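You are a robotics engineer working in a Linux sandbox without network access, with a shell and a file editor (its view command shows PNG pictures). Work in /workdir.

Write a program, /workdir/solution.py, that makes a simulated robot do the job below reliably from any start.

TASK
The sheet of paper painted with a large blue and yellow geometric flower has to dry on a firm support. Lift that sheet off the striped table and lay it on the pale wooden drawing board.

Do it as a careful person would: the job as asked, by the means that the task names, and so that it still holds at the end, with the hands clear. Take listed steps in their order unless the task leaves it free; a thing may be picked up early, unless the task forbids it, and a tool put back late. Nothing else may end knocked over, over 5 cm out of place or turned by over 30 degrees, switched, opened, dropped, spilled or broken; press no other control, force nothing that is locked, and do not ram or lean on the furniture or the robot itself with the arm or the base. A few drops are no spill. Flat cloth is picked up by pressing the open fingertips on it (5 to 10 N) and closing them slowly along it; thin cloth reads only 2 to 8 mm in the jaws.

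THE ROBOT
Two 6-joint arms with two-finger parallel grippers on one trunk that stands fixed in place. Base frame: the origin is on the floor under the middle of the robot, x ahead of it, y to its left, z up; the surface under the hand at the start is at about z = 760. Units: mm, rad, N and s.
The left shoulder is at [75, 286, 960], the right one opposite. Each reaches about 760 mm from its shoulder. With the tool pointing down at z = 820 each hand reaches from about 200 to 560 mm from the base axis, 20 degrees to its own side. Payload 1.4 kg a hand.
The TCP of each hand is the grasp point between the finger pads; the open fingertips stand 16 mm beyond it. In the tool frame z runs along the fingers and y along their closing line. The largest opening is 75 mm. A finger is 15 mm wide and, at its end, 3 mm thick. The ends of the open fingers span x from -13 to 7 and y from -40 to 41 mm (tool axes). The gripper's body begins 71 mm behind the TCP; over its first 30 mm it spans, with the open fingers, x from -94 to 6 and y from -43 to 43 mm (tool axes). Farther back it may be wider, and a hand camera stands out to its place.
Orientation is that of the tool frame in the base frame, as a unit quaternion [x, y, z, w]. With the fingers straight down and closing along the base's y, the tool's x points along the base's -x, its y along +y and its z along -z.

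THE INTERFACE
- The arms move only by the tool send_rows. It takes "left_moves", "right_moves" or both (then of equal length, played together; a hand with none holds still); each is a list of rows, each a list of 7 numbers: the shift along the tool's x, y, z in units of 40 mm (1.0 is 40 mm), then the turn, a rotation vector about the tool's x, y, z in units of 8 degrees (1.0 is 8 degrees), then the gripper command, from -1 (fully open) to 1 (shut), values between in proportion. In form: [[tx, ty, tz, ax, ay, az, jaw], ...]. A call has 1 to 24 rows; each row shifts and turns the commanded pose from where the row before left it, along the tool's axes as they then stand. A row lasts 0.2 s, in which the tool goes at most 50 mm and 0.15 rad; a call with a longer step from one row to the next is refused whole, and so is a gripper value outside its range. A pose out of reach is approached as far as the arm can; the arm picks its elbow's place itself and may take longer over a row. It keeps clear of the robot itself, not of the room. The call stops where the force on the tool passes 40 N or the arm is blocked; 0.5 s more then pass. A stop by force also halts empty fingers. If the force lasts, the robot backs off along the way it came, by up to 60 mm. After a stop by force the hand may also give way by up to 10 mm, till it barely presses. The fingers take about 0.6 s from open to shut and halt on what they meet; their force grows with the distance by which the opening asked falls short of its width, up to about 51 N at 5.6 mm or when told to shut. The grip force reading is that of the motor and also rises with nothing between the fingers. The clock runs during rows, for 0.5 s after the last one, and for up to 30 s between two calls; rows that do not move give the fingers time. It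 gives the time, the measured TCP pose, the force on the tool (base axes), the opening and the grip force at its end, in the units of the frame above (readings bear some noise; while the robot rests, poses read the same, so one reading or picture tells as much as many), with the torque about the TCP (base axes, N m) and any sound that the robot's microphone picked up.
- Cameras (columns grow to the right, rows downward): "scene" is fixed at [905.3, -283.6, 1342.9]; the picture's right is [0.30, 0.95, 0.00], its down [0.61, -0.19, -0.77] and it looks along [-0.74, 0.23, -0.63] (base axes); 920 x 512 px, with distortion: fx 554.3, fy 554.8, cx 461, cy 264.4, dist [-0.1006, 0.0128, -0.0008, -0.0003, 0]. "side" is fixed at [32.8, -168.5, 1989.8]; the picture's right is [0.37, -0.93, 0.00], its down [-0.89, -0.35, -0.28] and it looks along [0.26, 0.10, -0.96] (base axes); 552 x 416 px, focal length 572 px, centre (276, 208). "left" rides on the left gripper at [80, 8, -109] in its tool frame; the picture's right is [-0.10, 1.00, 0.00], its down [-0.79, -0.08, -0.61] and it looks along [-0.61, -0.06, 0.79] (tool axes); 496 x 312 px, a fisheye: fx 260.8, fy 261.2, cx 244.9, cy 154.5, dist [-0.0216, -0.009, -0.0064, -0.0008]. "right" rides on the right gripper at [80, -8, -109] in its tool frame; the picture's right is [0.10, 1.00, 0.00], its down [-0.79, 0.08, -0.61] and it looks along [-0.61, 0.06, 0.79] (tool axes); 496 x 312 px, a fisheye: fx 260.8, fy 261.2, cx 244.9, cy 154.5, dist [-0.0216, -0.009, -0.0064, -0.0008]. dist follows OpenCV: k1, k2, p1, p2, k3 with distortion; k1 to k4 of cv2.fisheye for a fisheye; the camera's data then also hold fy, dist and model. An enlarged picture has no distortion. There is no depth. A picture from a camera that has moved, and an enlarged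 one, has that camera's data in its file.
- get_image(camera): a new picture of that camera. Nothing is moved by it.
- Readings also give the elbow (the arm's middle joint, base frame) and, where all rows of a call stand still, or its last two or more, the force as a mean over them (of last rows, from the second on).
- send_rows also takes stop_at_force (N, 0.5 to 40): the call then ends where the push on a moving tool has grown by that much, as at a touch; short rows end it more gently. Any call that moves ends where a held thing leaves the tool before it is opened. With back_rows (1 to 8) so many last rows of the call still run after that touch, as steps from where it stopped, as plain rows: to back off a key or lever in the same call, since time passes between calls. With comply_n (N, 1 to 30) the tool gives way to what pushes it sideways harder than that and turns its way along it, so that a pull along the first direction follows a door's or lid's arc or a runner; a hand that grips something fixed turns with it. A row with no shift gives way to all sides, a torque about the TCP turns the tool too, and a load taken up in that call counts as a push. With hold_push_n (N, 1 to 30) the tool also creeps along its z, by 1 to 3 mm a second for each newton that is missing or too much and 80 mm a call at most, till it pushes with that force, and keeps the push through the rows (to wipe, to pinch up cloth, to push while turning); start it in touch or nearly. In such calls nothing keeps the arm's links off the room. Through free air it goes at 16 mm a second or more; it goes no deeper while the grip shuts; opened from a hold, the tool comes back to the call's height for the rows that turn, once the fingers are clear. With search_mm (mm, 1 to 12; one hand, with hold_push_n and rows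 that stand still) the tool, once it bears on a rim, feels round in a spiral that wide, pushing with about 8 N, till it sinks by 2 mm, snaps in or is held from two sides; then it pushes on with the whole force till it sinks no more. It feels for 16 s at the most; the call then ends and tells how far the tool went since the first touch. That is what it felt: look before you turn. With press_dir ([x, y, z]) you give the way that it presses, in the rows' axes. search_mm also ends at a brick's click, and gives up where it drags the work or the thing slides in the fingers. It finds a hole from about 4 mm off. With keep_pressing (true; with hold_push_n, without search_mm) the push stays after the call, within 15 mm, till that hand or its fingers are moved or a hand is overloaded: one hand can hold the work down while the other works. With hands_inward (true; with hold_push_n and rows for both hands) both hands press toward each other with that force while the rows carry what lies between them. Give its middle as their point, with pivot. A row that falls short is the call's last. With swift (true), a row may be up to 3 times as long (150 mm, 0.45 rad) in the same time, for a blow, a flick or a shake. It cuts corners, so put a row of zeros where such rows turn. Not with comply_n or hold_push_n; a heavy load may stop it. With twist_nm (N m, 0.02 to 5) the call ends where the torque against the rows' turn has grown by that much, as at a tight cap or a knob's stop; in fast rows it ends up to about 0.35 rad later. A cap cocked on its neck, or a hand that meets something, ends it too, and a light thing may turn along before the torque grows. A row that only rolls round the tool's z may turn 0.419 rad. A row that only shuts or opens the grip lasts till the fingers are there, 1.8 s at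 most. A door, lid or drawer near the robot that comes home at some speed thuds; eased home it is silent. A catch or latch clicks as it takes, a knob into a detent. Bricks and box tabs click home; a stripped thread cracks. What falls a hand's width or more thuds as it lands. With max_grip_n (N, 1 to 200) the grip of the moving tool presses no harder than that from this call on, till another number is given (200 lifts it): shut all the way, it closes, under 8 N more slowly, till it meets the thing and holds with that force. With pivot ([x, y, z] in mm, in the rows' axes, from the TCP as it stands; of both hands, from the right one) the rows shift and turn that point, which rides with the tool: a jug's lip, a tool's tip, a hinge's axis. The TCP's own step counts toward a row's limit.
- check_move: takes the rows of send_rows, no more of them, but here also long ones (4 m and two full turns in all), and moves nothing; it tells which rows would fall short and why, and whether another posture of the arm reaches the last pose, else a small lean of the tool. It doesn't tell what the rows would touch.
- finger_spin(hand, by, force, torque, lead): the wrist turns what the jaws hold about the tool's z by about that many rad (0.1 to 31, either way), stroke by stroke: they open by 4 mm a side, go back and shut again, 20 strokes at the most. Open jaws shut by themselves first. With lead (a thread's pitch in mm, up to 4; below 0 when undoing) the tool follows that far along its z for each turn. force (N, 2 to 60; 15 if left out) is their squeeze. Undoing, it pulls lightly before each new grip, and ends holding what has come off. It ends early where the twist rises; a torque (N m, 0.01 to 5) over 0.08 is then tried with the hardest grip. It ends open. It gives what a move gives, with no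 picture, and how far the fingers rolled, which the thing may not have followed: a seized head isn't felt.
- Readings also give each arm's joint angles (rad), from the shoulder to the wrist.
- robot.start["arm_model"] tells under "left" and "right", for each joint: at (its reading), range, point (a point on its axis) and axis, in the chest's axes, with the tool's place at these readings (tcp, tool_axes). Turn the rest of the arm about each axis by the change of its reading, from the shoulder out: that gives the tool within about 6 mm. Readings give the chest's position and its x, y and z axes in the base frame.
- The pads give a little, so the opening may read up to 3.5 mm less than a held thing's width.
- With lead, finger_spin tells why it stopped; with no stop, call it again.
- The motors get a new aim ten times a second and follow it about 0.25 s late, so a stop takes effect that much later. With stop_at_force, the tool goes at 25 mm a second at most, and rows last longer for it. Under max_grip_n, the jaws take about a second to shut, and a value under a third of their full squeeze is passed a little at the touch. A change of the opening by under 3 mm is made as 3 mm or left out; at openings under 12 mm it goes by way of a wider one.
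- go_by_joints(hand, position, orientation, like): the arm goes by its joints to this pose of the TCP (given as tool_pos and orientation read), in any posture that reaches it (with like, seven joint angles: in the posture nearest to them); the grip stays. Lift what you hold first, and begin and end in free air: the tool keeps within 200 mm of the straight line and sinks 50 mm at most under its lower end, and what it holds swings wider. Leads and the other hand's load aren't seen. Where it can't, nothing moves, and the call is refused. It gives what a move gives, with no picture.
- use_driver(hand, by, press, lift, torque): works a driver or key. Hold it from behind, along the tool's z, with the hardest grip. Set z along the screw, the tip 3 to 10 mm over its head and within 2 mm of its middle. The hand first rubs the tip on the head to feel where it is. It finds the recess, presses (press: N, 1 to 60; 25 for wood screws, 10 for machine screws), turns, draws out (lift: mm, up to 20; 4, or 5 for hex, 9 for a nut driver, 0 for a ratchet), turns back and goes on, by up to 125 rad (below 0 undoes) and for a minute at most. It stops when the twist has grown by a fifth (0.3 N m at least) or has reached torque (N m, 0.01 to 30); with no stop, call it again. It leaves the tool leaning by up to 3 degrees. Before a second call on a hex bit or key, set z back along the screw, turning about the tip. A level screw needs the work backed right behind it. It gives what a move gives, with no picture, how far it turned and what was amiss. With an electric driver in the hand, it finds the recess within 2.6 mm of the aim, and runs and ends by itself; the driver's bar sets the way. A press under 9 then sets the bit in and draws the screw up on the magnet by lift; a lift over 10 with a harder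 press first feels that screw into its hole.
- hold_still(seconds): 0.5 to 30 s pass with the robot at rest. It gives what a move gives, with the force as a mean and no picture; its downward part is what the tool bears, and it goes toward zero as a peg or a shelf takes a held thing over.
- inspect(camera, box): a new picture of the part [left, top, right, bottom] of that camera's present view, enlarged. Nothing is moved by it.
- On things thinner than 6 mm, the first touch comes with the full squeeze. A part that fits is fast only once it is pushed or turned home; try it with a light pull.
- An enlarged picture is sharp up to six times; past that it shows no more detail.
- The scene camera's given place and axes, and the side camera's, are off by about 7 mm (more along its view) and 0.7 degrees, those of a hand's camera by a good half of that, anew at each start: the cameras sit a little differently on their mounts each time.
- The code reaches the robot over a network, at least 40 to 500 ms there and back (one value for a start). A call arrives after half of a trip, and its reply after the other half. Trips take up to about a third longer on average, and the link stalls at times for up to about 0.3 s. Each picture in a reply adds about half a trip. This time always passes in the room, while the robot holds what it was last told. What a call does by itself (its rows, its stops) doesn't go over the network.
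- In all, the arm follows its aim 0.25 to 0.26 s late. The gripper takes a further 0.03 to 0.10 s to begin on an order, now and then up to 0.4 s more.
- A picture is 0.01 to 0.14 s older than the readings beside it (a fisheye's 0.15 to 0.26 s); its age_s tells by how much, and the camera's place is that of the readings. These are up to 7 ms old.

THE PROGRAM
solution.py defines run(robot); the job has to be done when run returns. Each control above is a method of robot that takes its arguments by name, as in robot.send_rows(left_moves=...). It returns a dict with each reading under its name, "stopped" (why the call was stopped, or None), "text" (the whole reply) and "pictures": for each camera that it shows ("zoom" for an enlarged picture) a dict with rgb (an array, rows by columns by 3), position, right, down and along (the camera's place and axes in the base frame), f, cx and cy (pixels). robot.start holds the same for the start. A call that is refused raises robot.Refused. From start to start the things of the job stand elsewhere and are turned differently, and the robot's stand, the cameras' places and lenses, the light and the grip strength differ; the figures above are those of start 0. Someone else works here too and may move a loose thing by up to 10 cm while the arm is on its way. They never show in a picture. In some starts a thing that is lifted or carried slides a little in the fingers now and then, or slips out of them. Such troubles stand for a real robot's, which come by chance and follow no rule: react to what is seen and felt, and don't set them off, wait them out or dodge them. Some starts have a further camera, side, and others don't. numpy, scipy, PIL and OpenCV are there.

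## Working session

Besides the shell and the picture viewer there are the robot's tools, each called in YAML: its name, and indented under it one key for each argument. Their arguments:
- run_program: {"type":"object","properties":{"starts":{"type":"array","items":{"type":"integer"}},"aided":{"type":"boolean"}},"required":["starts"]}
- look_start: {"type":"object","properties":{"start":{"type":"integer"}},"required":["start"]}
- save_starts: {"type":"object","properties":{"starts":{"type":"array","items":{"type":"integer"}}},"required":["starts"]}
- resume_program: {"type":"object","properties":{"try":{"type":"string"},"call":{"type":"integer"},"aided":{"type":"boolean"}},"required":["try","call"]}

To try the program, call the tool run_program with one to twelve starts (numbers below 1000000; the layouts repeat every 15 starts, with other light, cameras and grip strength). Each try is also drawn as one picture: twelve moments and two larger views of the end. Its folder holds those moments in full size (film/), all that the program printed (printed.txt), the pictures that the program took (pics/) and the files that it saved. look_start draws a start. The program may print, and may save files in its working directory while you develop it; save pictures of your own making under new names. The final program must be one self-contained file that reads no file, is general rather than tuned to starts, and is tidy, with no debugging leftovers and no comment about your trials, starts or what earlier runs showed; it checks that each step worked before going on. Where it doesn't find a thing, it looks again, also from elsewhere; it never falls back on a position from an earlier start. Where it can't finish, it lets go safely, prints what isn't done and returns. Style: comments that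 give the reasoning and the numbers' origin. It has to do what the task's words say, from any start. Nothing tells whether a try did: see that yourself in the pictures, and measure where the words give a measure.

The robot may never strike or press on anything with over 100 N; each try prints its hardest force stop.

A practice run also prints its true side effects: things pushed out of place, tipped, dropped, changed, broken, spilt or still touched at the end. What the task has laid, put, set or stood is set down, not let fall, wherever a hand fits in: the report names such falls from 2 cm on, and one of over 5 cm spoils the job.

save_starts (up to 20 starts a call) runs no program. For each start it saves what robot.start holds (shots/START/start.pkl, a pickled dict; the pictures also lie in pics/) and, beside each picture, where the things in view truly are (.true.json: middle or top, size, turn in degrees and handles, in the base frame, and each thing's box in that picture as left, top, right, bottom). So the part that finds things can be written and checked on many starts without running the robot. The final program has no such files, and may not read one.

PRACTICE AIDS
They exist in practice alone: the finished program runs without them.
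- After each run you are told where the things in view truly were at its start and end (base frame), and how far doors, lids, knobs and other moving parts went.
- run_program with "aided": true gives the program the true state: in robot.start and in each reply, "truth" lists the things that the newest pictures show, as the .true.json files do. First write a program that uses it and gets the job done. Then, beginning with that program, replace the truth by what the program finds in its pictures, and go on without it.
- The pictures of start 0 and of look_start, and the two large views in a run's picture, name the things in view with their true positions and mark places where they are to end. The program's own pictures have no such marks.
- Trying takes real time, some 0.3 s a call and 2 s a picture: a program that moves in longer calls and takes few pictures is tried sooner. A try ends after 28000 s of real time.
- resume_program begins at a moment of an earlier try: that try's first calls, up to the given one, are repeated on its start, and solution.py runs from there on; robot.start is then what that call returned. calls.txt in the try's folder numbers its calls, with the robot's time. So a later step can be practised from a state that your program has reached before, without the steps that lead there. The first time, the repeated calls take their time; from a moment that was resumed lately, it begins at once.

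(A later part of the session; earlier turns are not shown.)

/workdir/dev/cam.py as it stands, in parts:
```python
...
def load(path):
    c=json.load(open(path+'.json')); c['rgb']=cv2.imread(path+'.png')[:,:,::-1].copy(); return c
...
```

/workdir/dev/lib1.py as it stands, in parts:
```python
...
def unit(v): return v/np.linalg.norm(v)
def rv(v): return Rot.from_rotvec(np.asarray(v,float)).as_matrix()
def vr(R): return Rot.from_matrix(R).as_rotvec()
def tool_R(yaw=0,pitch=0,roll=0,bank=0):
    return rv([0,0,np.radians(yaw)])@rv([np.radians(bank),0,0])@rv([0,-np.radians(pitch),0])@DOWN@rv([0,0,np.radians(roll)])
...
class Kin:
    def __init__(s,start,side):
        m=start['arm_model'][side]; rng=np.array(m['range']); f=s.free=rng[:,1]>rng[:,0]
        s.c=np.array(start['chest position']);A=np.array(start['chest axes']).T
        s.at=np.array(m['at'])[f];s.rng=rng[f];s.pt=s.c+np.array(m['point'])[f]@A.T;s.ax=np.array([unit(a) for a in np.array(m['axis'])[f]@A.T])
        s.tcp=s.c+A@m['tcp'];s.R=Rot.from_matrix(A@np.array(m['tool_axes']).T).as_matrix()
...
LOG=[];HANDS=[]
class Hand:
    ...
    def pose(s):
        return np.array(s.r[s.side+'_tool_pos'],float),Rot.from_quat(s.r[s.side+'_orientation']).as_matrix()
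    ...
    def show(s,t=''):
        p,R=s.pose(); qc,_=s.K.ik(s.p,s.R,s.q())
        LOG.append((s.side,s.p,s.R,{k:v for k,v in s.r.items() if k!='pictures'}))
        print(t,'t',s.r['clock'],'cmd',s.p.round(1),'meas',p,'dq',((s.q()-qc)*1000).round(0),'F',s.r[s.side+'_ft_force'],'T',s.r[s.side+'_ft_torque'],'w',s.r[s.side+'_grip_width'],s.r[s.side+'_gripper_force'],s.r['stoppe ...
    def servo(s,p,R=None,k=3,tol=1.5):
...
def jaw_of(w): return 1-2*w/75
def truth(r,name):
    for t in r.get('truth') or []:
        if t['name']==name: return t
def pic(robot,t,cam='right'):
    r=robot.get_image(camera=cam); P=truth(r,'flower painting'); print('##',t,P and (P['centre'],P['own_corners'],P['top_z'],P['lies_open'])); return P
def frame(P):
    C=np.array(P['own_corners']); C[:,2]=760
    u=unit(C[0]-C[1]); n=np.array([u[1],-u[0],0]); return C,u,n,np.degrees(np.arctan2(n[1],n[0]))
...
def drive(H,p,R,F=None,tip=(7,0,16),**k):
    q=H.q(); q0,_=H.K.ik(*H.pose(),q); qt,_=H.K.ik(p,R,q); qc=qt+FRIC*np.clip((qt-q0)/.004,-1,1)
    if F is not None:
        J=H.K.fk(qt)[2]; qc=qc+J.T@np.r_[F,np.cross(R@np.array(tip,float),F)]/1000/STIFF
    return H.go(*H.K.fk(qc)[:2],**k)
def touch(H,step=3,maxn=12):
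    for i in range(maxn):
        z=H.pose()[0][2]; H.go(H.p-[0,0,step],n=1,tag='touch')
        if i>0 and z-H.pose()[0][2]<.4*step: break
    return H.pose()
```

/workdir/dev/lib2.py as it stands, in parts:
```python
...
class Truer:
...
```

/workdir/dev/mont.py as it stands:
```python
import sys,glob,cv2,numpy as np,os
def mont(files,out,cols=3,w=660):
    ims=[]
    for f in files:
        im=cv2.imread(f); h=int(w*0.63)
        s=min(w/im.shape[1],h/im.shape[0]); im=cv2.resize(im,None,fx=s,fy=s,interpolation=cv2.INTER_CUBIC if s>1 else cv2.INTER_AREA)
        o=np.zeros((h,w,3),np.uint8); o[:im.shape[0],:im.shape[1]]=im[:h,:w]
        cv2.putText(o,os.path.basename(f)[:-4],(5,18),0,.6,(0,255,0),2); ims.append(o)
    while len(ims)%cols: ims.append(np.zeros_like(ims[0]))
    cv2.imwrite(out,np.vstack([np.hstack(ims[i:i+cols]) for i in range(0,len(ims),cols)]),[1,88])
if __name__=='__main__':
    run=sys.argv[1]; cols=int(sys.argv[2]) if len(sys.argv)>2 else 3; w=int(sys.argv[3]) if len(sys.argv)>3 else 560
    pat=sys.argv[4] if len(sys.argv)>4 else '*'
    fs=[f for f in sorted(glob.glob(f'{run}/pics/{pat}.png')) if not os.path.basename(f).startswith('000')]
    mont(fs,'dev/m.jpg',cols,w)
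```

```bash
cd /workdir; head -16 runs/013_start7/printed.txt | cut -c1-330; python3 dev/mont.py runs/013_start7 4 480
```

```text
 t 3.4 cmd [ 479.9 -164.   855. ] meas [ 476.5 -162.9  856. ] dq [  4. -13.  12.  -0.   6.  -9.] F [-5.5, 1.3, 1.6] T [-0.14, 0.02, -0.02] w 49.9 0.1 
 t 4.8 cmd [ 478.8 -161.2  814.2] meas [ 481.4 -160.6  821.2] dq [  1. -14.  -4.   1.  -4.  -5.] F [-1.5, -0.8, 2.7] T [0.0, 0.02, 0.03] w 49.9 0.1 
true tip [ 481.82496985 -162.56871587  789.54479875] read [ 479.09220521 -163.92336237  790.06112806] [-1.04666252  3.55349623 -2.11793107]
 t 11.4 cmd [539.3 -24.9 850.1] meas [536.4 -24.6 851.3] dq [ 3. -9.  7.  6.  1.  6.] F [-1.6, 1.5, 2.1] T [-0.01, 0.15, -0.03] w 16.0 0.1 
 t 12.7 cmd [541.1 -20.8 789.4] meas [542.5 -23.5 797.1] dq [  5. -12.  -6.   4.   5.   1.] F [-3.3, 1.8, 3.2] T [0.04, 0.11, 0.11] w 16.0 0.2 
B t 14.8 cmd [524.4 -15.  747.4] meas [539.  -23.4 777.5] dq [ -2. -38.  -8. -36.  11. -12.] F [-3.6, 2.7, 5.1] T [0.0, 0.07, -0.05] w 15.7 0.1 
 t 17.0 cmd [ 474.4 -164.9  795.1] meas [ 475.1 -163.2  798.9] dq [  4. -11.   1.   3.   8.   9.] F [-2.6, 0.6, 2.0] T [-0.12, 0.03, -0.08] w 49.9 0.1 
touch t 18.1 cmd [ 474.4 -164.9  792.1] meas [ 475.  -163.3  798.1] dq [  4. -17.   1.   9.   5.   9.] F [-1.5, 0.3, 2.4] T [-0.09, 0.04, -0.08] w 49.9 0.0 
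touch t 19.2 cmd [ 474.4 -164.9  789.1] meas [ 474.8 -163.2  797.7] dq [  3. -21.   1.  13.  -2.   9.] F [-4.5, 0.3, 5.2] T [-0.17, 0.03, -0.05] w 49.9 0.1 
## touch ([[469.0, 12.0, 762.0], [474.0, -157.0, 763.0], [619.0, -156.0, 762.0], [620.0, 10.0, 762.0]], 763.0)
B s=3 t 21.3 cmd [513.7 -25.8 745. ] meas [536.4 -27.7 777.1] dq [-13. -36.  -6. -60.  38. -16.] F [-3.8, 5.4, 6.2] T [0.05, -0.01, -0.05] w 15.7 0.0 
## 3 ([[467.0, 9.0, 762.0], [475.0, -160.0, 763.0], [620.0, -157.0, 762.0], [617.0, 9.0, 762.0]], 763.0)
B s=7 t 23.5 cmd [512.1 -29.2 743.9] meas [535.7 -29.3 777.6] dq [-16. -38.  -7. -55.  44. -12.] F [-3.2, 4.9, 4.8] T [-0.07, -0.09, 0.05] w 15.7 0.1 
## 7 ([[467.0, 7.0, 762.0], [475.0, -161.0, 763.0], [620.0, -157.0, 762.0], [617.0, 8.0, 762.0]], 763.0)
B s=11 t 25.6 cmd [511.8 -36.  744.9] meas [535.9 -30.2 777.3] dq [-20. -38. -10. -34.  56. -13.] F [-2.8, 6.6, 5.8] T [-0.01, 0.0, -0.06] w 15.7 0.1 
## 11 ([[467.0, 7.0, 762.0], [475.0, -161.0, 763.0], [620.0, -158.0, 762.0], [617.0, 7.0, 762.0]], 763.0)
```

View /workdir/dev/m.jpg

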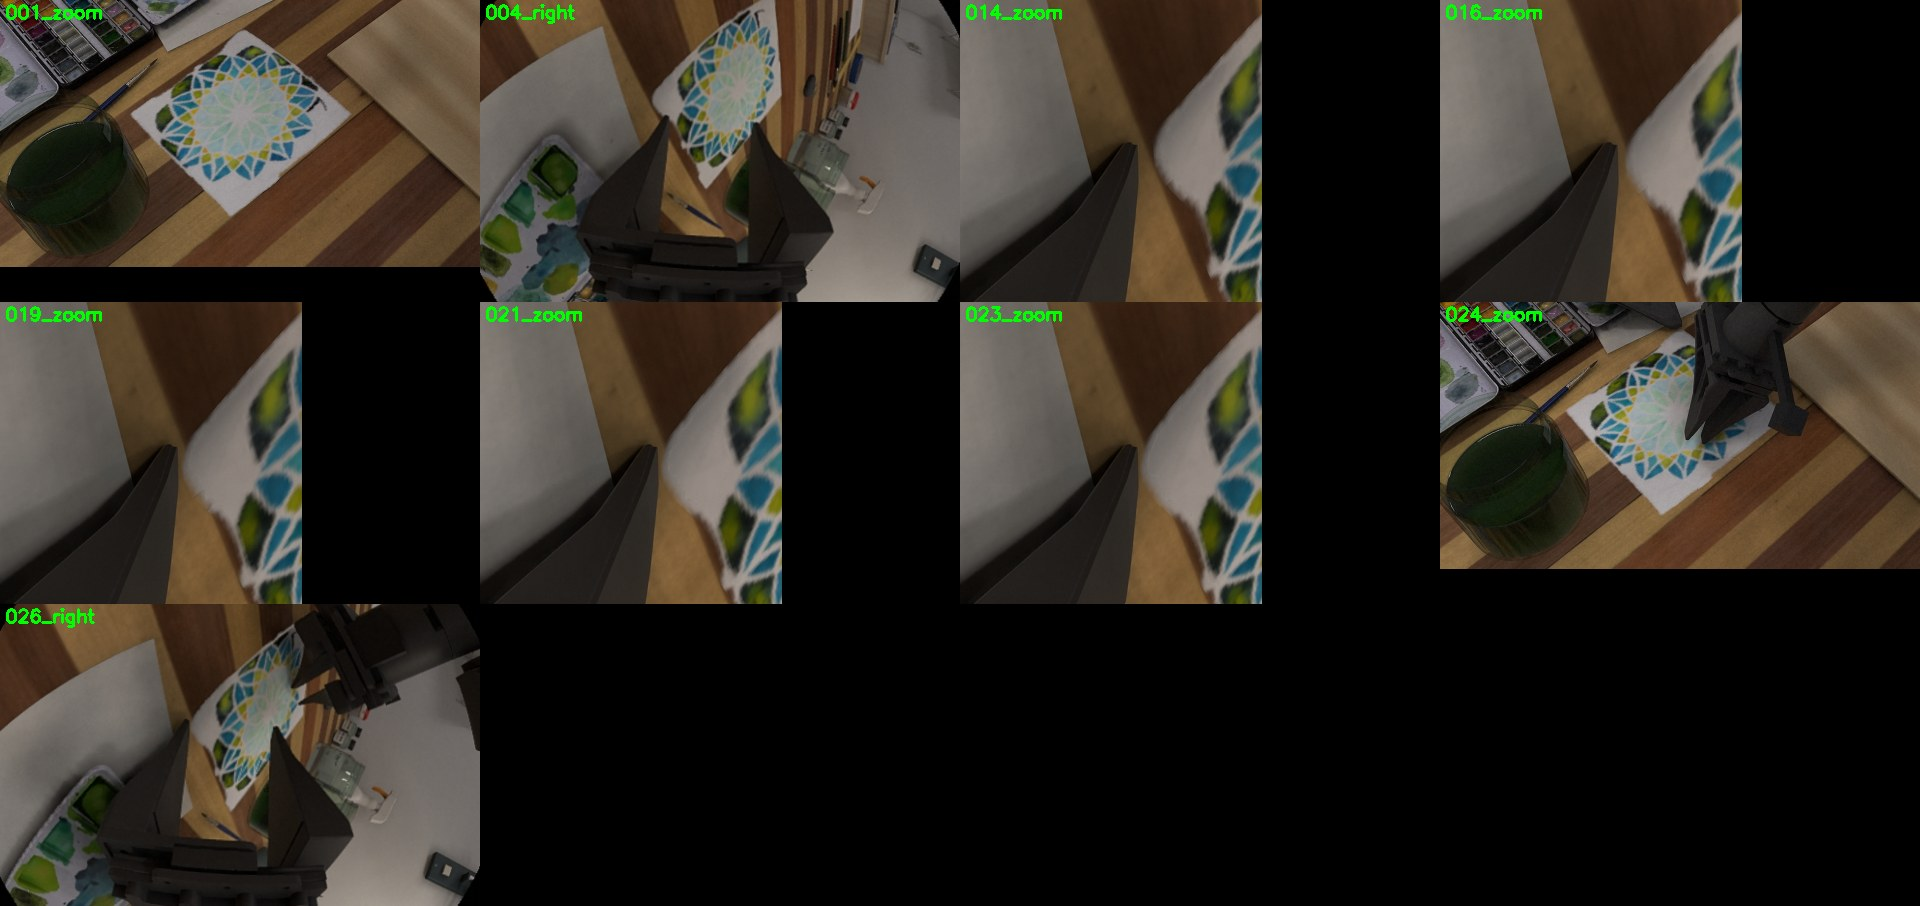

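```bash
cd /workdir; python3 - <<'E'
import cv2,numpy as np
a=cv2.imread('runs/013_start7/pics/023_zoom.png');b=cv2.imread('runs/012_start7/pics/026_zoom.png');c=cv2.imread('runs/012_start7/pics/031_zoom.png')
print(a.shape,b.shape)
f=lambda a:cv2.resize(np.clip((a/255.)**.6*300,0,255).astype(np.uint8)[a.shape[0]*3//10:a.shape[0]*8//10,a.shape[1]*3//10:a.shape[1]*8//10],(640,640),interpolation=cv2.INTER_CUBIC)
cv2.imwrite('dev/m.jpg',np.hstack([f(a),f(b),f(c)]))
E
```

```text
(496, 496, 3) (496, 496, 3)
```

View /workdir/dev/m.jpg

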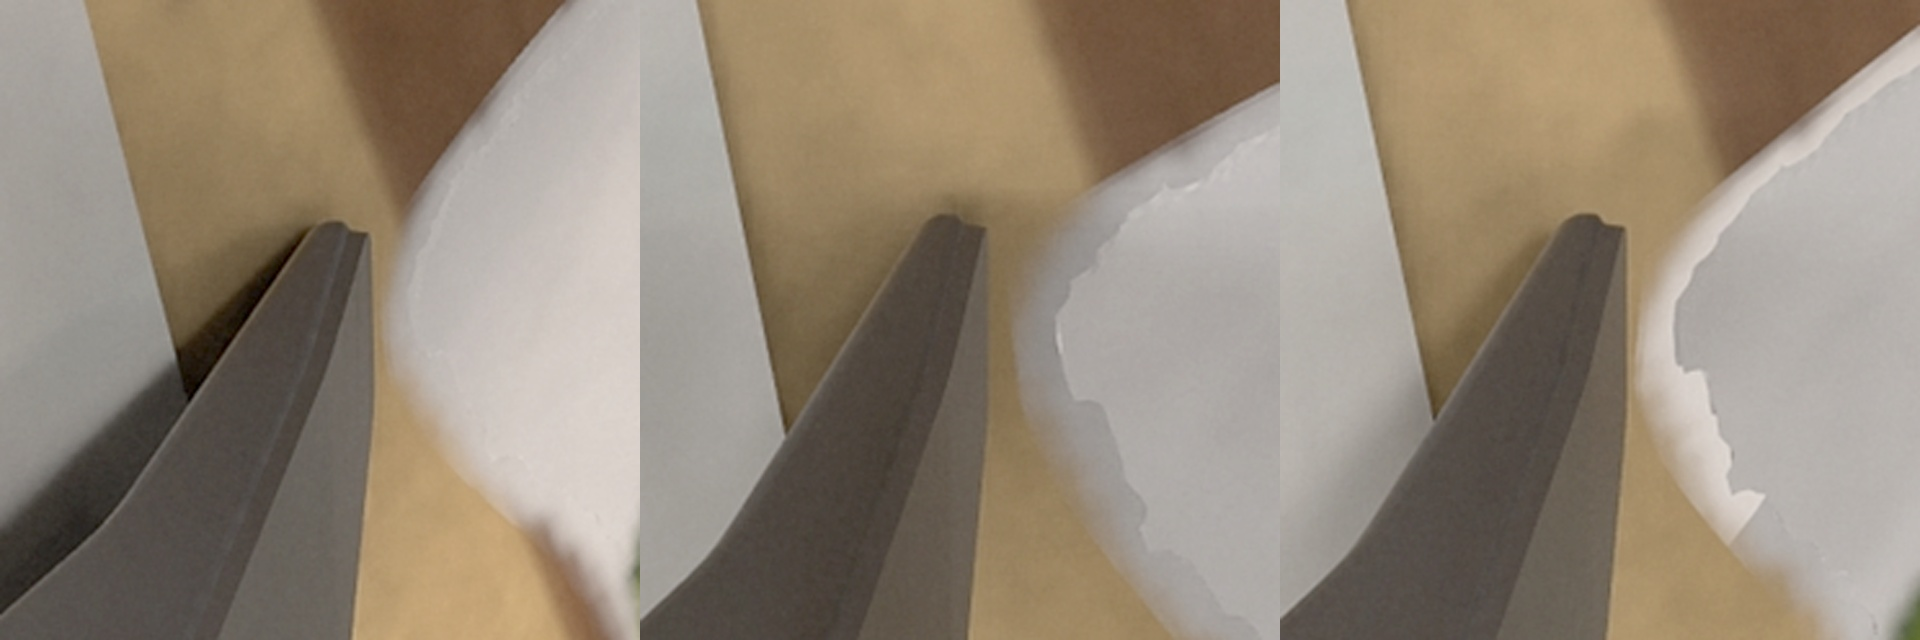

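```bash
cd /workdir; cat runs/013_start7/calls.txt | cut -c1-200; ls runs/013_start7 runs/013_start7/film
```

```text
1 0.3 s inspect
2 3.4 s send_rows
3 4.8 s send_rows
4 5.2 s get_image
5 11.4 s send_rows
6 12.7 s send_rows
7 14.8 s send_rows
8 17.0 s send_rows
9 18.1 s send_rows
10 19.2 s send_rows
11 19.7 s inspect
12 21.3 s send_rows
13 21.7 s inspect
14 23.5 s send_rows
15 23.9 s inspect
16 25.6 s send_rows
17 26.0 s inspect
18 27.7 s send_rows
19 28.1 s inspect
20 28.7 s inspect
21 29.2 s get_image
runs/013_start7:
calls.txt
film
film.png
log.pkl
pics
printed.txt
solution.py

runs/013_start7/film:
00_0s.png
01_5s.png
02_5s.png
03_11s.png
04_11s.png
05_17s.png
06_17s.png
07_24s.png
08_24s.png
09_29s.png
10_29s.png
11_30s.png
```

```bash
cd /workdir; cat > dev/mkres.py <<'E'
import sys,pickle,numpy as np
run,call=sys.argv[1],int(sys.argv[2]); st=run.split('start')[1]
L=pickle.load(open(f'runs/{run}/log.pkl','rb'))
t=[float(l.split()[1]) for l in open(f'runs/{run}/calls.txt') if int(l.split()[0])==call][0]
S=pickle.load(open(f'shots/{st}/start.pkl','rb'))
res={}
for e in L:
    if e[3]['clock']<=t+.06: res[e[0]]=(np.array(e[1]).tolist(),np.array(e[2]).tolist(),e[4] if len(e)>4 else 1-2*round(e[3][e[0]+'_grip_width'])/75)
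print('START='+repr({k:S[k] for k in ('arm_model','chest position','chest axes')}))
print('RES='+repr(res))
print('''def resumed(robot):
    A=Hand(robot,'right'); B=Hand(robot,'left')
    for h in (A,B):
        if h.side in RES: p,R,j=RES[h.side]; h.p,h.R,h.jaw=np.array(p),np.array(R),j; h.show('res')
    return A,B''')
E
sed -i "s/if k!='pictures'}))/if k!='pictures'},s.jaw))/" dev/lib1.py
python3 dev/mkres.py 013_start7 17 > dev/res.py
cat > dev/e10.py <<'E'
def run(robot):
    A,B=resumed(robot)
    w=50; T=np.array([1,-w/2-2,16.]); hd=68.7; d=np.array([np.cos(np.radians(hd)),np.sin(np.radians(hd)),0])
    def look(t): 
        P=truth(robot.inspect(camera='right',box=[135,80,245,170]),'flower painting'); print('##',t,P and (P['own_corners'],P['top_z'])); return P
    p,R=A.pose(); tip=p+R@T
    for f,h,dp in ((1,3,2),(2,6,4),(5,9,6),(10,11,8),(17,11,8),(24,11,8)):
        R2=rv(np.cross(d,UP)*np.radians(dp))@R
        drive(A,tip+d*f+UP*h-R2@T,R2,d*.7,T,n=4,tag='A %d %d'%(f,h)); a,b=A.pose(); print('   tip moved',(a+b@T-tip)@d,(a+b@T-tip)[2]); look((f,h))
    pic(robot,'end')
    pickle.dump(LOG,open('log.pkl','wb'))
E
cat dev/lib1.py dev/lib2.py dev/res.py dev/e10.py > solution.py
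```

```text
(no output)
```

resume_program:
  try: "013_start7"
  call: 17
  aided: true

```text
start 7: the program ran to its end; ended at 41 s after 13 calls; force stops 0; side effects: painting is still touched; picture: runs/014_start7/film.png
truly, at the start (base frame, mm): flower painting middle [543.0, -70.0, 761.0], its own corners [[464.0, 12.0, 762.0], [475.0, -156.0, 763.0], [620.0, -150.0, 762.0], [614.0, 15.0, 762.0]], 0% lying open; drawing board middle [306.0, 122.0, 763.0], turned 88.0 degrees; paper towel middle [470.0, -245.0, 760.0], its own corners [[417.0, -164.0, 761.0], [390.0, -301.0, 760.0], [523.0, -327.0, 760.0], [549.0, -189.0, 761.0]], 0% lying open; mixing flap middle [490.0, -315.0, 772.0], turned to 180.0 degrees (shut 0.0, open 180.0); bronze pan middle [561.0, -225.0, 767.0], turned -90.0 degrees; copper pan middle [561.0, -241.0, 767.0], turned -90.0 degrees; deep gold pan middle [561.0, -257.0, 767.0], turned -90.0 degrees; olive pan middle [583.0, -225.0, 767.0], turned -90.0 degrees; pearl pink pan middle [561.0, -273.0, 767.0], turned -90.0 degrees; sap green pan middle [583.0, -241.0, 767.0], turned -90.0 degrees; pale gold pan middle [561.0, -289.0, 767.0], turned -90.0 degrees; forest green pan middle [583.0, -257.0, 767.0], turned -90.0 degrees; indigo pan middle [583.0, -273.0, 767.0], turned -90.0 degrees; bright gold pan middle [561.0, -305.0, 767.0], turned -90.0 degrees; black pan middle [612.0, -225.0, 767.0], turned -90.0 degrees; viridian pan middle [583.0, -289.0, 767.0], turned -90.0 degrees
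truly, at the end (base frame, mm): flower painting middle [542.0, -81.0, 761.0], its own corners [[466.0, 4.0, 762.0], [477.0, -160.0, 767.0], [616.0, -164.0, 762.0], [616.0, 1.0, 762.0]], 0% lying open; drawing board middle [306.0, 122.0, 763.0], turned 88.0 degrees; paper towel middle [470.0, -245.0, 760.0], its own corners [[417.0, -164.0, 761.0], [390.0, -301.0, 760.0], [523.0, -327.0, 760.0], [549.0, -189.0, 761.0]], 0% lying open; bronze pan middle [561.0, -225.0, 767.0], turned -90.0 degrees; copper pan middle [561.0, -241.0, 767.0], turned -90.0 degrees; olive pan middle [583.0, -225.0, 767.0], turned -90.0 degrees; deep gold pan middle [561.0, -257.0, 767.0], turned -90.0 degrees; sap green pan middle [583.0, -241.0, 767.0], turned -90.0 degrees; black pan middle [612.0, -225.0, 767.0], turned -90.0 degrees; forest green pan middle [583.0, -257.0, 767.0], turned -90.0 degrees; pearl pink pan middle [561.0, -273.0, 767.0], turned -90.0 degrees; empty pan middle [612.0, -241.0, 767.0], turned -90.0 degrees; indigo pan middle [583.0, -273.0, 767.0], turned -90.0 degrees; pale gold pan middle [561.0, -289.0, 767.0], turned -90.0 degrees; rinsing jar middle [695.0, -89.0, 820.0], turned -86.0 degrees; white pan middle [633.0, -225.0, 767.0], turned -90.0 degrees
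truly, parts that move: mixing flap turns from 0 (shut) to 180 (open) degrees: 180 at the start, 180 to 180 on the way, 180 at the end
res t 26.0 cmd [ 474.4 -164.9  789.1] meas [ 475.  -163.6  797.8] dq [  1. -21.   1.  13.  -4.   9.] F [-4.1, 0.5, 4.7] T [-0.1, 0.11, -0.05] w 49.9 0.1 
res t 26.0 cmd [511.8 -36.  744.9] meas [536.  -30.3 777.4] dq [-20. -38. -10. -34.  56. -13.] F [-3.1, 6.2, 6.3] T [-0.03, -0.03, -0.08] w 15.7 0.0 
A 1 3 t 28.0 cmd [ 473.8 -163.6  801.8] meas [ 473.6 -163.5  801.4] dq [ 4. -0. -6. 17. 13. -5.] F [3.1, -1.9, -0.8] T [-0.02, 0.02, 0.05] w 49.9 0.1 
   tip moved 0.6395635979231932 3.5313435641514843
## (1, 3) ([[468.0, 7.0, 762.0], [474.0, -161.0, 765.0], [619.0, -159.0, 762.0], [618.0, 6.0, 762.0]], 765.0)
A 2 6 t 30.3 cmd [ 471.8 -163.7  800.2] meas [ 472.1 -164.3  801.6] dq [  2. -10.  -3.  19.  17.  -7.] F [-1.2, -1.8, 3.4] T [-0.06, 0.03, -0.02] w 50.2 0.0 
   tip moved 0.26310814625184403 3.701289660901466
## (2, 6) ([[468.0, 8.0, 762.0], [473.0, -161.0, 766.0], [618.0, -160.0, 762.0], [618.0, 5.0, 762.0]], 766.0)
A 5 9 t 32.6 cmd [ 472.7 -160.7  805.2] meas [ 474.2 -162.5  806.8] dq [-1. -6. -9. 20. 11. -7.] F [3.1, -0.6, -1.0] T [-0.07, 0.03, 0.02] w 49.9 0.5 
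   tip moved 3.989404715279609 8.905006962358243
## (5, 9) ([[468.0, 8.0, 762.0], [477.0, -157.0, 770.0], [617.0, -161.0, 762.0], [618.0, 5.0, 762.0]], 770.0)
A 10 11 t 35.0 cmd [ 472.  -153.6  805.1] meas [ 474.3 -156.8  807.7] dq [ -6. -12.   0.  12.  15.  -3.] F [-5.1, -1.3, 3.9] T [-0.16, 0.0, -0.06] w 49.9 0.1 
   tip moved 10.303010798361564 9.842168927423586
## (10, 11) ([[469.0, 9.0, 762.0], [478.0, -154.0, 768.0], [615.0, -162.0, 762.0], [619.0, 3.0, 762.0]], 768.0)
A 17 11 t 37.4 cmd [ 482.6 -148.2  807.2] meas [ 480.3 -148.4  810.3] dq [ -1. -11.   6.  10.  -5.  -7.] F [-3.6, -0.9, 1.5] T [0.03, 0.0, 0.02] w 49.9 0.0 
   tip moved 20.61887424715342 12.466408828172803
## (17, 11) ([[467.0, 5.0, 762.0], [477.0, -160.0, 767.0], [615.0, -164.0, 762.0], [617.0, 2.0, 762.0]], 767.0)
A 24 11 t 39.6 cmd [ 485.  -141.6  807.1] meas [ 482.7 -142.8  811.7] dq [ -4. -14.   6.  15.  -7. -11.] F [-2.6, -1.7, 2.2] T [0.03, 0.02, 0.05] w 49.9 0.0 
   tip moved 26.708148074767628 13.866408828172894
## (24, 11) ([[466.0, 4.0, 762.0], [477.0, -160.0, 767.0], [616.0, -164.0, 762.0], [616.0, 1.0, 762.0]], 767.0)
## end ([542.0, -81.0, 761.0], [[466.0, 4.0, 762.0], [477.0, -160.0, 767.0], [616.0, -164.0, 762.0], [616.0, 1.0, 762.0]], 767.0, 0.0)
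```

```bash
cd /workdir; ls runs; python3 dev/mont.py runs/014* 4 480
```

```text
002_start7
003_start7
004_start7
005_start7
006_start7
007_start7
008_start7
009_start7
010_start7
011_start7
012_start7
013_start7
014_start7
```

View /workdir/dev/m.jpg

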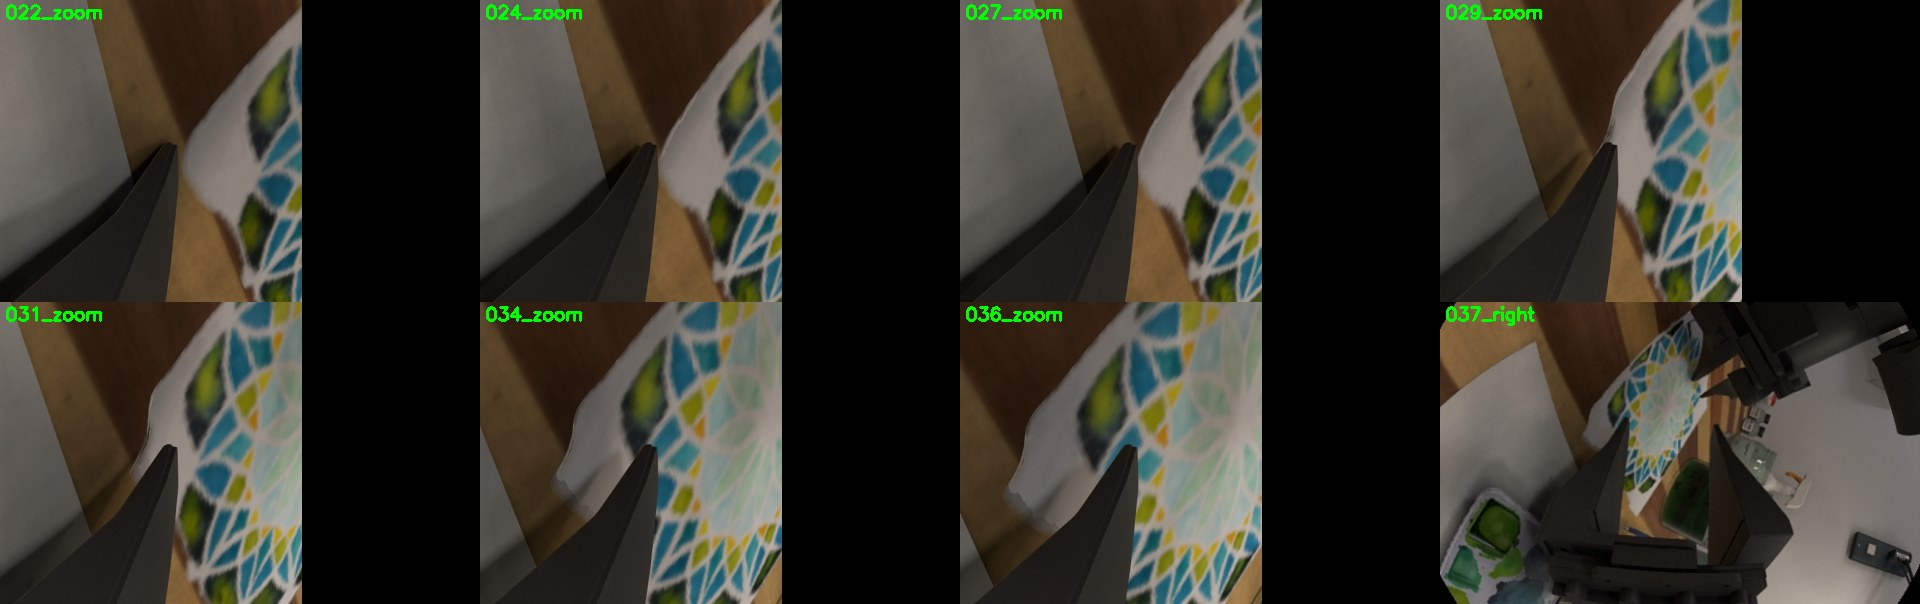

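```bash
cd /workdir; cat > dev/e11.py <<'E'
def run(robot):
    A=Hand(robot,'right'); B=Hand(robot,'left'); TR=Truer(robot)
    C,u,n,yaw=frame(truth(robot.start,'flower painting'))
    w=50; T=np.array([2,-w/2-2,16.]); M=np.array([0,-3.3,0])
    hd=yaw+45; d=np.array([np.cos(np.radians(hd)),np.sin(np.radians(hd)),0]); l=np.cross(d,UP)
    e=C[1]
    pitch=20
    RA=tool_R(hd,pitch,90); at=lambda g,R:g-R@T
    drive(A,at(e-d*7+[0,0,70],RA),RA,jaw=jaw_of(w))
    drive(A,at(e-d*7+[0,0,30],RA),RA)
    p,R=TR.pose(A); p=p+R@M; pm,Rm=A.pose(); print('true tip',p+R@T,'read',pm+Rm@T,np.degrees(vr(R@Rm.T)))
    off=(pm+Rm@T)-(p+R@T); Roff=Rm@R.T
    TB=np.array([1,-10,16.])
    gB=C[1]+d*135; RB=tool_R(-30,45,90); pB=gB-RB@TB
    drive(B,pB+[0,0,80],RB,jaw=jaw_of(16)); drive(B,pB+[0,0,20],RB)
    drive(B,pB+[0,0,3],RB,np.array([0,0,-4.]),TB,n=6,tag='B')
    def look(t): 
        P=truth(robot.inspect(camera='right',box=[135,80,245,170]),'flower painting'); print('##',t,P and (P['own_corners'],P['top_z'])); return P
    RA=Roff@RA
    drive(A,at(e-d*8+off+[0,0,7],RA),RA,n=6)
    p,R=touch(A); P=look('touch')
    a,b=TR.pose(A); goal=a+b@(T+M)+d*1.5; print('goal',goal)
    pB,RB=B.pose(); sh=np.zeros(3)
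    for i in range(6):
        g=goal-P['own_corners'][1]; g[2]=0; print('gap',g@d,'lat',g@l)
        if abs(g@d)<1.2: break
        sh=sh+(l*(g@l)*.8+d*max(g@d,-4))*(.6 if i==0 else 1)
        drive(B,pB+sh,RB,np.array([0,0,-4.])+unit(g)*1.2,TB,n=3,tag='B'); P=look(i)
    sh=sh-d*2; drive(B,pB+sh,RB,np.array([0,0,-4.])-d*1.2,TB,n=3,tag='B'); P=look('pre')
    p,R=A.pose(); tip=p+R@T
    for dp in (12,24,34):
        R2=rv(np.cross(d,UP)*np.radians(dp))@R
        drive(A,tip-R2@T,R2,-UP*2.5,T,n=6,tag='A %d'%dp); a,b=A.pose(); print('   tip moved',(a+b@T-tip)@d,(a+b@T-tip)@l,(a+b@T-tip)[2]); look(dp)
    for s in (4,8,14,20):
        drive(B,pB+sh-d*s,RB,np.array([0,0,-4.])-d*1.2,TB,n=3,tag='B s=%d'%s); P=look(s)
        if s==8 and P['top_z']<766: break
    pic(robot,'end')
    pickle.dump(LOG,open('log.pkl','wb'))
E
cat dev/lib1.py dev/lib2.py dev/e11.py > solution.py
```

```text
(no output)
```

run_program:
  starts: [7]
  aided: true

```text
start 7: the program ran to its end; ended at 49 s after 37 calls; force stops 0; side effects: tin leaf is still touched; painting is still touched; towel is still touched; picture: runs/015_start7/film.png
truly, at the start (base frame, mm): flower painting middle [543.0, -70.0, 761.0], its own corners [[464.0, 12.0, 762.0], [475.0, -156.0, 763.0], [620.0, -150.0, 762.0], [614.0, 15.0, 762.0]], 0% lying open; drawing board middle [306.0, 122.0, 763.0], turned 88.0 degrees; paper towel middle [470.0, -245.0, 760.0], its own corners [[417.0, -164.0, 761.0], [390.0, -301.0, 760.0], [523.0, -327.0, 760.0], [549.0, -189.0, 761.0]], 0% lying open; mixing flap middle [490.0, -315.0, 772.0], turned to 180.0 degrees (shut 0.0, open 180.0); bronze pan middle [561.0, -225.0, 767.0], turned -90.0 degrees; copper pan middle [561.0, -241.0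, 767.0], turned -90.0 degrees; deep gold pan middle [561.0, -257.0, 767.0], turned -90.0 degrees; olive pan middle [583.0, -225.0, 767.0], turned -90.0 degrees; pearl pink pan middle [561.0, -273.0, 767.0], turned -90.0 degrees; sap green pan middle [583.0, -241.0, 767.0], turned -90.0 degrees; pale gold pan middle [561.0, -289.0, 767.0], turned -90.0 degrees; forest green pan middle [583.0, -257.0, 767.0], turned -90.0 degrees; indigo pan middle [583.0, -273.0, 767.0], turned -90.0 degrees; bright gold pan middle [561.0, -305.0, 767.0], turned -90.0 degrees; black pan middle [612.0, -225.0, 767.0], turned -90.0 degrees; viridian pan middle [583.0, -289.0, 767.0], turned -90.0 degrees
truly, at the end (base frame, mm): flower painting middle [522.0, -90.0, 763.0], its own corners [[438.0, -14.0, 763.0], [462.0, -180.0, 778.0], [605.0, -164.0, 761.0], [587.0, 0.0, 762.0]], 0% lying open; drawing board middle [306.0, 122.0, 763.0], turned 88.0 degrees; paper towel middle [471.0, -243.0, 760.0], its own corners [[420.0, -160.0, 761.0], [389.0, -296.0, 760.0], [521.0, -326.0, 760.0], [552.0, -189.0, 761.0]], 0% lying open; bronze pan middle [561.0, -225.0, 768.0], turned -91.0 degrees; copper pan middle [561.0, -241.0, 768.0], turned -91.0 degrees; olive pan middle [584.0, -225.0, 769.0], turned -91.0 degrees; deep gold pan middle [561.0, -257.0, 768.0], turned -91.0 degrees; sap green pan middle [583.0, -241.0, 769.0], turned -91.0 degrees; pearl pink pan middle [561.0, -273.0, 768.0], turned -91.0 degrees; forest green pan middle [583.0, -257.0, 769.0], turned -91.0 degrees; black pan middle [613.0, -226.0, 770.0], turned -91.0 degrees; pale gold pan middle [561.0, -289.0, 768.0], turned -91.0 degrees; fine brush middle [650.0, -172.0, 763.0], turned -170.0 degrees; mixing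 flap middle [490.0, -315.0, 769.0], turned to 180.0 degrees (shut 0.0, open 180.0); indigo pan middle [583.0, -273.0, 769.0], turned -91.0 degrees; empty pan middle [612.0, -242.0, 770.0], turned -91.0 degrees
truly, parts that move: mixing flap turns from 0 (shut) to 180 (open) degrees: 180 at the start, 180 to 180 on the way, 180 at the end
, 15.0, 762.0]], 763.0)
gap -0.036056262975449706 lat -1.4586879695671373
B t 30.6 cmd [518.7 -56.8 738.5] meas [544.7 -60.9 777.6] dq [-15. -42. -12. -64.  36. -17.] F [-2.6, 4.7, 5.5] T [-0.03, -0.11, -0.06] w 15.7 0.1 
## pre ([[454.0, 6.0, 762.0], [473.0, -162.0, 762.0], [617.0, -149.0, 762.0], [604.0, 16.0, 762.0]], 762.0)
A 12 t 33.3 cmd [ 474.8 -157.8  787.4] meas [ 480.6 -154.3  796.1] dq [  3.  -6. -21.  10. -11.   1.] F [2.8, 0.1, 2.1] T [-0.19, 0.07, -0.02] w 49.9 0.1 
   tip moved -2.0075335836561594 0.2548084476867631 2.423349646580732
## 12 ([[454.0, 6.0, 762.0], [473.0, -162.0, 763.0], [617.0, -149.0, 762.0], [604.0, 16.0, 762.0]], 763.0)
A 24 t 36.0 cmd [ 466.2 -162.4  779.6] meas [ 474.6 -159.4  798.7] dq [ -5. -30. -17.   9. -35.   5.] F [0.6, -3.3, 7.3] T [-0.32, 0.26, -0.08] w 49.6 0.1 
   tip moved -3.3107700191822507 -1.53957605071288 2.9607994188398834
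## 24 ([[453.0, 5.0, 762.0], [472.0, -163.0, 764.0], [617.0, -149.0, 762.0], [603.0, 15.0, 762.0]], 764.0)
A 34 t 38.8 cmd [ 462.7 -165.7  779.6] meas [ 469.3 -163.5  800.4] dq [ -7. -38. -14.  11. -46.  -0.] F [-3.4, -1.5, 9.8] T [-0.28, 0.17, -0.11] w 49.6 0.1 
   tip moved -4.432720191393211 -2.883509536235289 4.029229443899112
## 34 ([[453.0, 4.0, 762.0], [473.0, -164.0, 766.0], [617.0, -149.0, 762.0], [602.0, 15.0, 762.0]], 766.0)
B s=4 t 40.9 cmd [516.  -60.6 741.1] meas [541.1 -65.9 777.8] dq [-13. -31. -27. -45.  40. -18.] F [1.1, 1.6, 4.1] T [-0.01, 0.0, -0.02] w 15.7 0.1 
## 4 ([[449.0, -1.0, 762.0], [471.0, -168.0, 769.0], [614.0, -153.0, 762.0], [598.0, 11.0, 762.0]], 769.0)
B s=8 t 43.1 cmd [514.5 -63.8 741.4] meas [538.3 -69.  777.4] dq [-12. -34. -13. -63.  36. -17.] F [-0.7, 2.9, 4.7] T [-0.01, 0.02, -0.05] w 15.7 0.1 
## 8 ([[446.0, -5.0, 762.0], [469.0, -172.0, 772.0], [612.0, -156.0, 761.0], [596.0, 8.0, 762.0]], 772.0)
B s=14 t 45.2 cmd [510.2 -67.3 739.8] meas [533.9 -73.9 777.6] dq [-10. -40.  -8. -69.  39. -17.] F [-1.6, 4.5, 5.8] T [-0.04, -0.06, -0.06] w 15.7 0.1 
## 14 ([[441.0, -11.0, 763.0], [466.0, -177.0, 776.0], [609.0, -160.0, 761.0], [590.0, 4.0, 762.0]], 776.0)
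B s=20 t 47.4 cmd [507.3 -73.4 742.7] meas [530.5 -77.7 777.6] dq [-13. -36. -12. -57.  36. -21.] F [-2.6, 4.5, 3.9] T [-0.04, -0.09, -0.02] w 15.7 0.0 
## 20 ([[438.0, -14.0, 763.0], [463.0, -180.0, 778.0], [605.0, -164.0, 761.0], [587.0, 0.0, 762.0]], 778.0)
## end ([522.0, -90.0, 763.0], [[438.0, -14.0, 763.0], [462.0, -180.0, 778.0], [605.0, -164.0, 761.0], [587.0, 0.0, 762.0]], 778.0, 0.0)
```

```bash
cd /workdir; head -28 runs/015_start7/printed.txt | cut -c1-230; python3 dev/mont.py runs/015_start7 5 380
```

```text
 t 3.1 cmd [ 489.8 -148.   852.9] meas [ 487.1 -147.9  855.9] dq [  4. -13.   6.   5.   9. -10.] F [-2.7, 0.6, 1.2] T [-0.13, 0.03, 0.03] w 49.9 0.1 
 t 4.4 cmd [ 481.8 -147.3  806.9] meas [ 484.4 -146.1  813.5] dq [  2. -10.  -9.   7.  -1.  -1.] F [-0.6, -0.5, 2.5] T [-0.02, 0.06, 0.0] w 49.9 0.1 
true tip [ 469.58461321 -162.30744534  788.60024276] read [ 469.79117293 -159.79520137  789.25080144] [-2.14802153  2.63139748 -1.86110093]
 t 11.2 cmd [560.8 -57.3 857.4] meas [558.6 -57.7 862. ] dq [  5. -12.   9.  -0.   6.   6.] F [-2.3, 1.6, 0.9] T [0.02, 0.08, 0.06] w 16.0 0.1 
 t 12.5 cmd [558.9 -49.2 788.9] meas [566.3 -65.  822.3] dq [ 10. -40. -18. -23.  -8.   2.] F [-3.0, 0.2, 6.9] T [-0.23, 0.18, -0.08] w 16.0 0.1 
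B t 14.8 cmd [538.9 -33.4 738. ] meas [555.8 -53.7 777.2] dq [  7. -41. -20. -62.   2.  -7.] F [-5.7, 4.2, 7.1] T [-0.1, -0.02, -0.06] w 15.7 0.0 
 t 16.9 cmd [ 482.4 -148.1  792.8] meas [ 485.8 -148.2  792.6] dq [  2.   6. -10.  -2.  13.   7.] F [5.6, 1.2, -1.5] T [0.02, 0.11, 0.02] w 49.9 0.0 
touch t 18.0 cmd [ 482.4 -148.1  789.8] meas [ 485.7 -147.9  792.1] dq [  2.  -1. -12.   5.  13.   7.] F [3.8, 0.0, -0.5] T [-0.01, 0.08, -0.02] w 49.9 0.1 
touch t 19.2 cmd [ 482.4 -148.1  786.8] meas [ 485.7 -148.1  791. ] dq [  2.  -6. -11.   8.  13.   7.] F [0.9, 0.7, 1.8] T [-0.08, 0.1, -0.08] w 49.9 0.3 
## touch ([[466.0, 12.0, 762.0], [476.0, -156.0, 763.0], [621.0, -150.0, 762.0], [616.0, 15.0, 762.0]], 763.0)
goal [ 471.87958938 -161.06525367  763.87125189]
gap -6.525018627102882 lat 0.24230216471869412
B t 22.4 cmd [528.7 -52.  742.6] meas [553.  -58.4 777.5] dq [-12. -30. -18. -66.  29. -19.] F [-0.1, 1.4, 5.1] T [-0.04, -0.04, -0.09] w 15.7 0.0 
## 0 ([[465.0, 12.0, 762.0], [476.0, -156.0, 763.0], [621.0, -150.0, 762.0], [616.0, 15.0, 762.0]], 763.0)
gap -6.525018627102882 lat 0.24230216471869412
B t 24.5 cmd [525.9 -54.3 741.6] meas [550.2 -60.3 777.8] dq [-13. -34. -17. -61.  29. -18.] F [-1.3, 2.5, 3.5] T [-0.02, -0.05, -0.06] w 15.7 0.0 
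## 1 ([[462.0, 9.0, 762.0], [475.0, -160.0, 763.0], [620.0, -151.0, 762.0], [612.0, 14.0, 762.0]], 763.0)
gap -2.8584398931978665 lat -1.6434868977364625
B t 26.6 cmd [521.9 -51.1 740.8] meas [549.  -61.1 777.7] dq [-11. -23. -30. -72.  31. -18.] F [4.1, -1.8, 4.2] T [-0.04, 0.06, -0.04] w 15.7 0.0 
## 2 ([[460.0, 8.0, 762.0], [475.0, -161.0, 763.0], [619.0, -151.0, 762.0], [610.0, 14.0, 762.0]], 763.0)
gap -2.106644253599931 lat -2.3028830732497356
B t 28.7 cmd [518.9 -49.  741.9] meas [545.6 -60.2 778. ] dq [ -9. -24. -20. -93.  30. -23.] F [3.2, -2.5, 2.9] T [0.04, -0.01, 0.03] w 15.7 0.0 
## 3 ([[455.0, 6.0, 762.0], [473.0, -162.0, 763.0], [617.0, -149.0, 762.0], [605.0, 15.0, 762.0]], 763.0)
gap -0.036056262975449706 lat -1.4586879695671373
B t 30.6 cmd [518.7 -56.8 738.5] meas [544.7 -60.9 777.6] dq [-15. -42. -12. -64.  36. -17.] F [-2.6, 4.7, 5.5] T [-0.03, -0.11, -0.06] w 15.7 0.1 
## pre ([[454.0, 6.0, 762.0], [473.0, -162.0, 762.0], [617.0, -149.0, 762.0], [604.0, 16.0, 762.0]], 762.0)
A 12 t 33.3 cmd [ 474.8 -157.8  787.4] meas [ 480.6 -154.3  796.1] dq [  3.  -6. -21.  10. -11.   1.] F [2.8, 0.1, 2.1] T [-0.19, 0.07, -0.02] w 49.9 0.1 
   tip moved -2.0075335836561594 0.2548084476867631 2.423349646580732
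```

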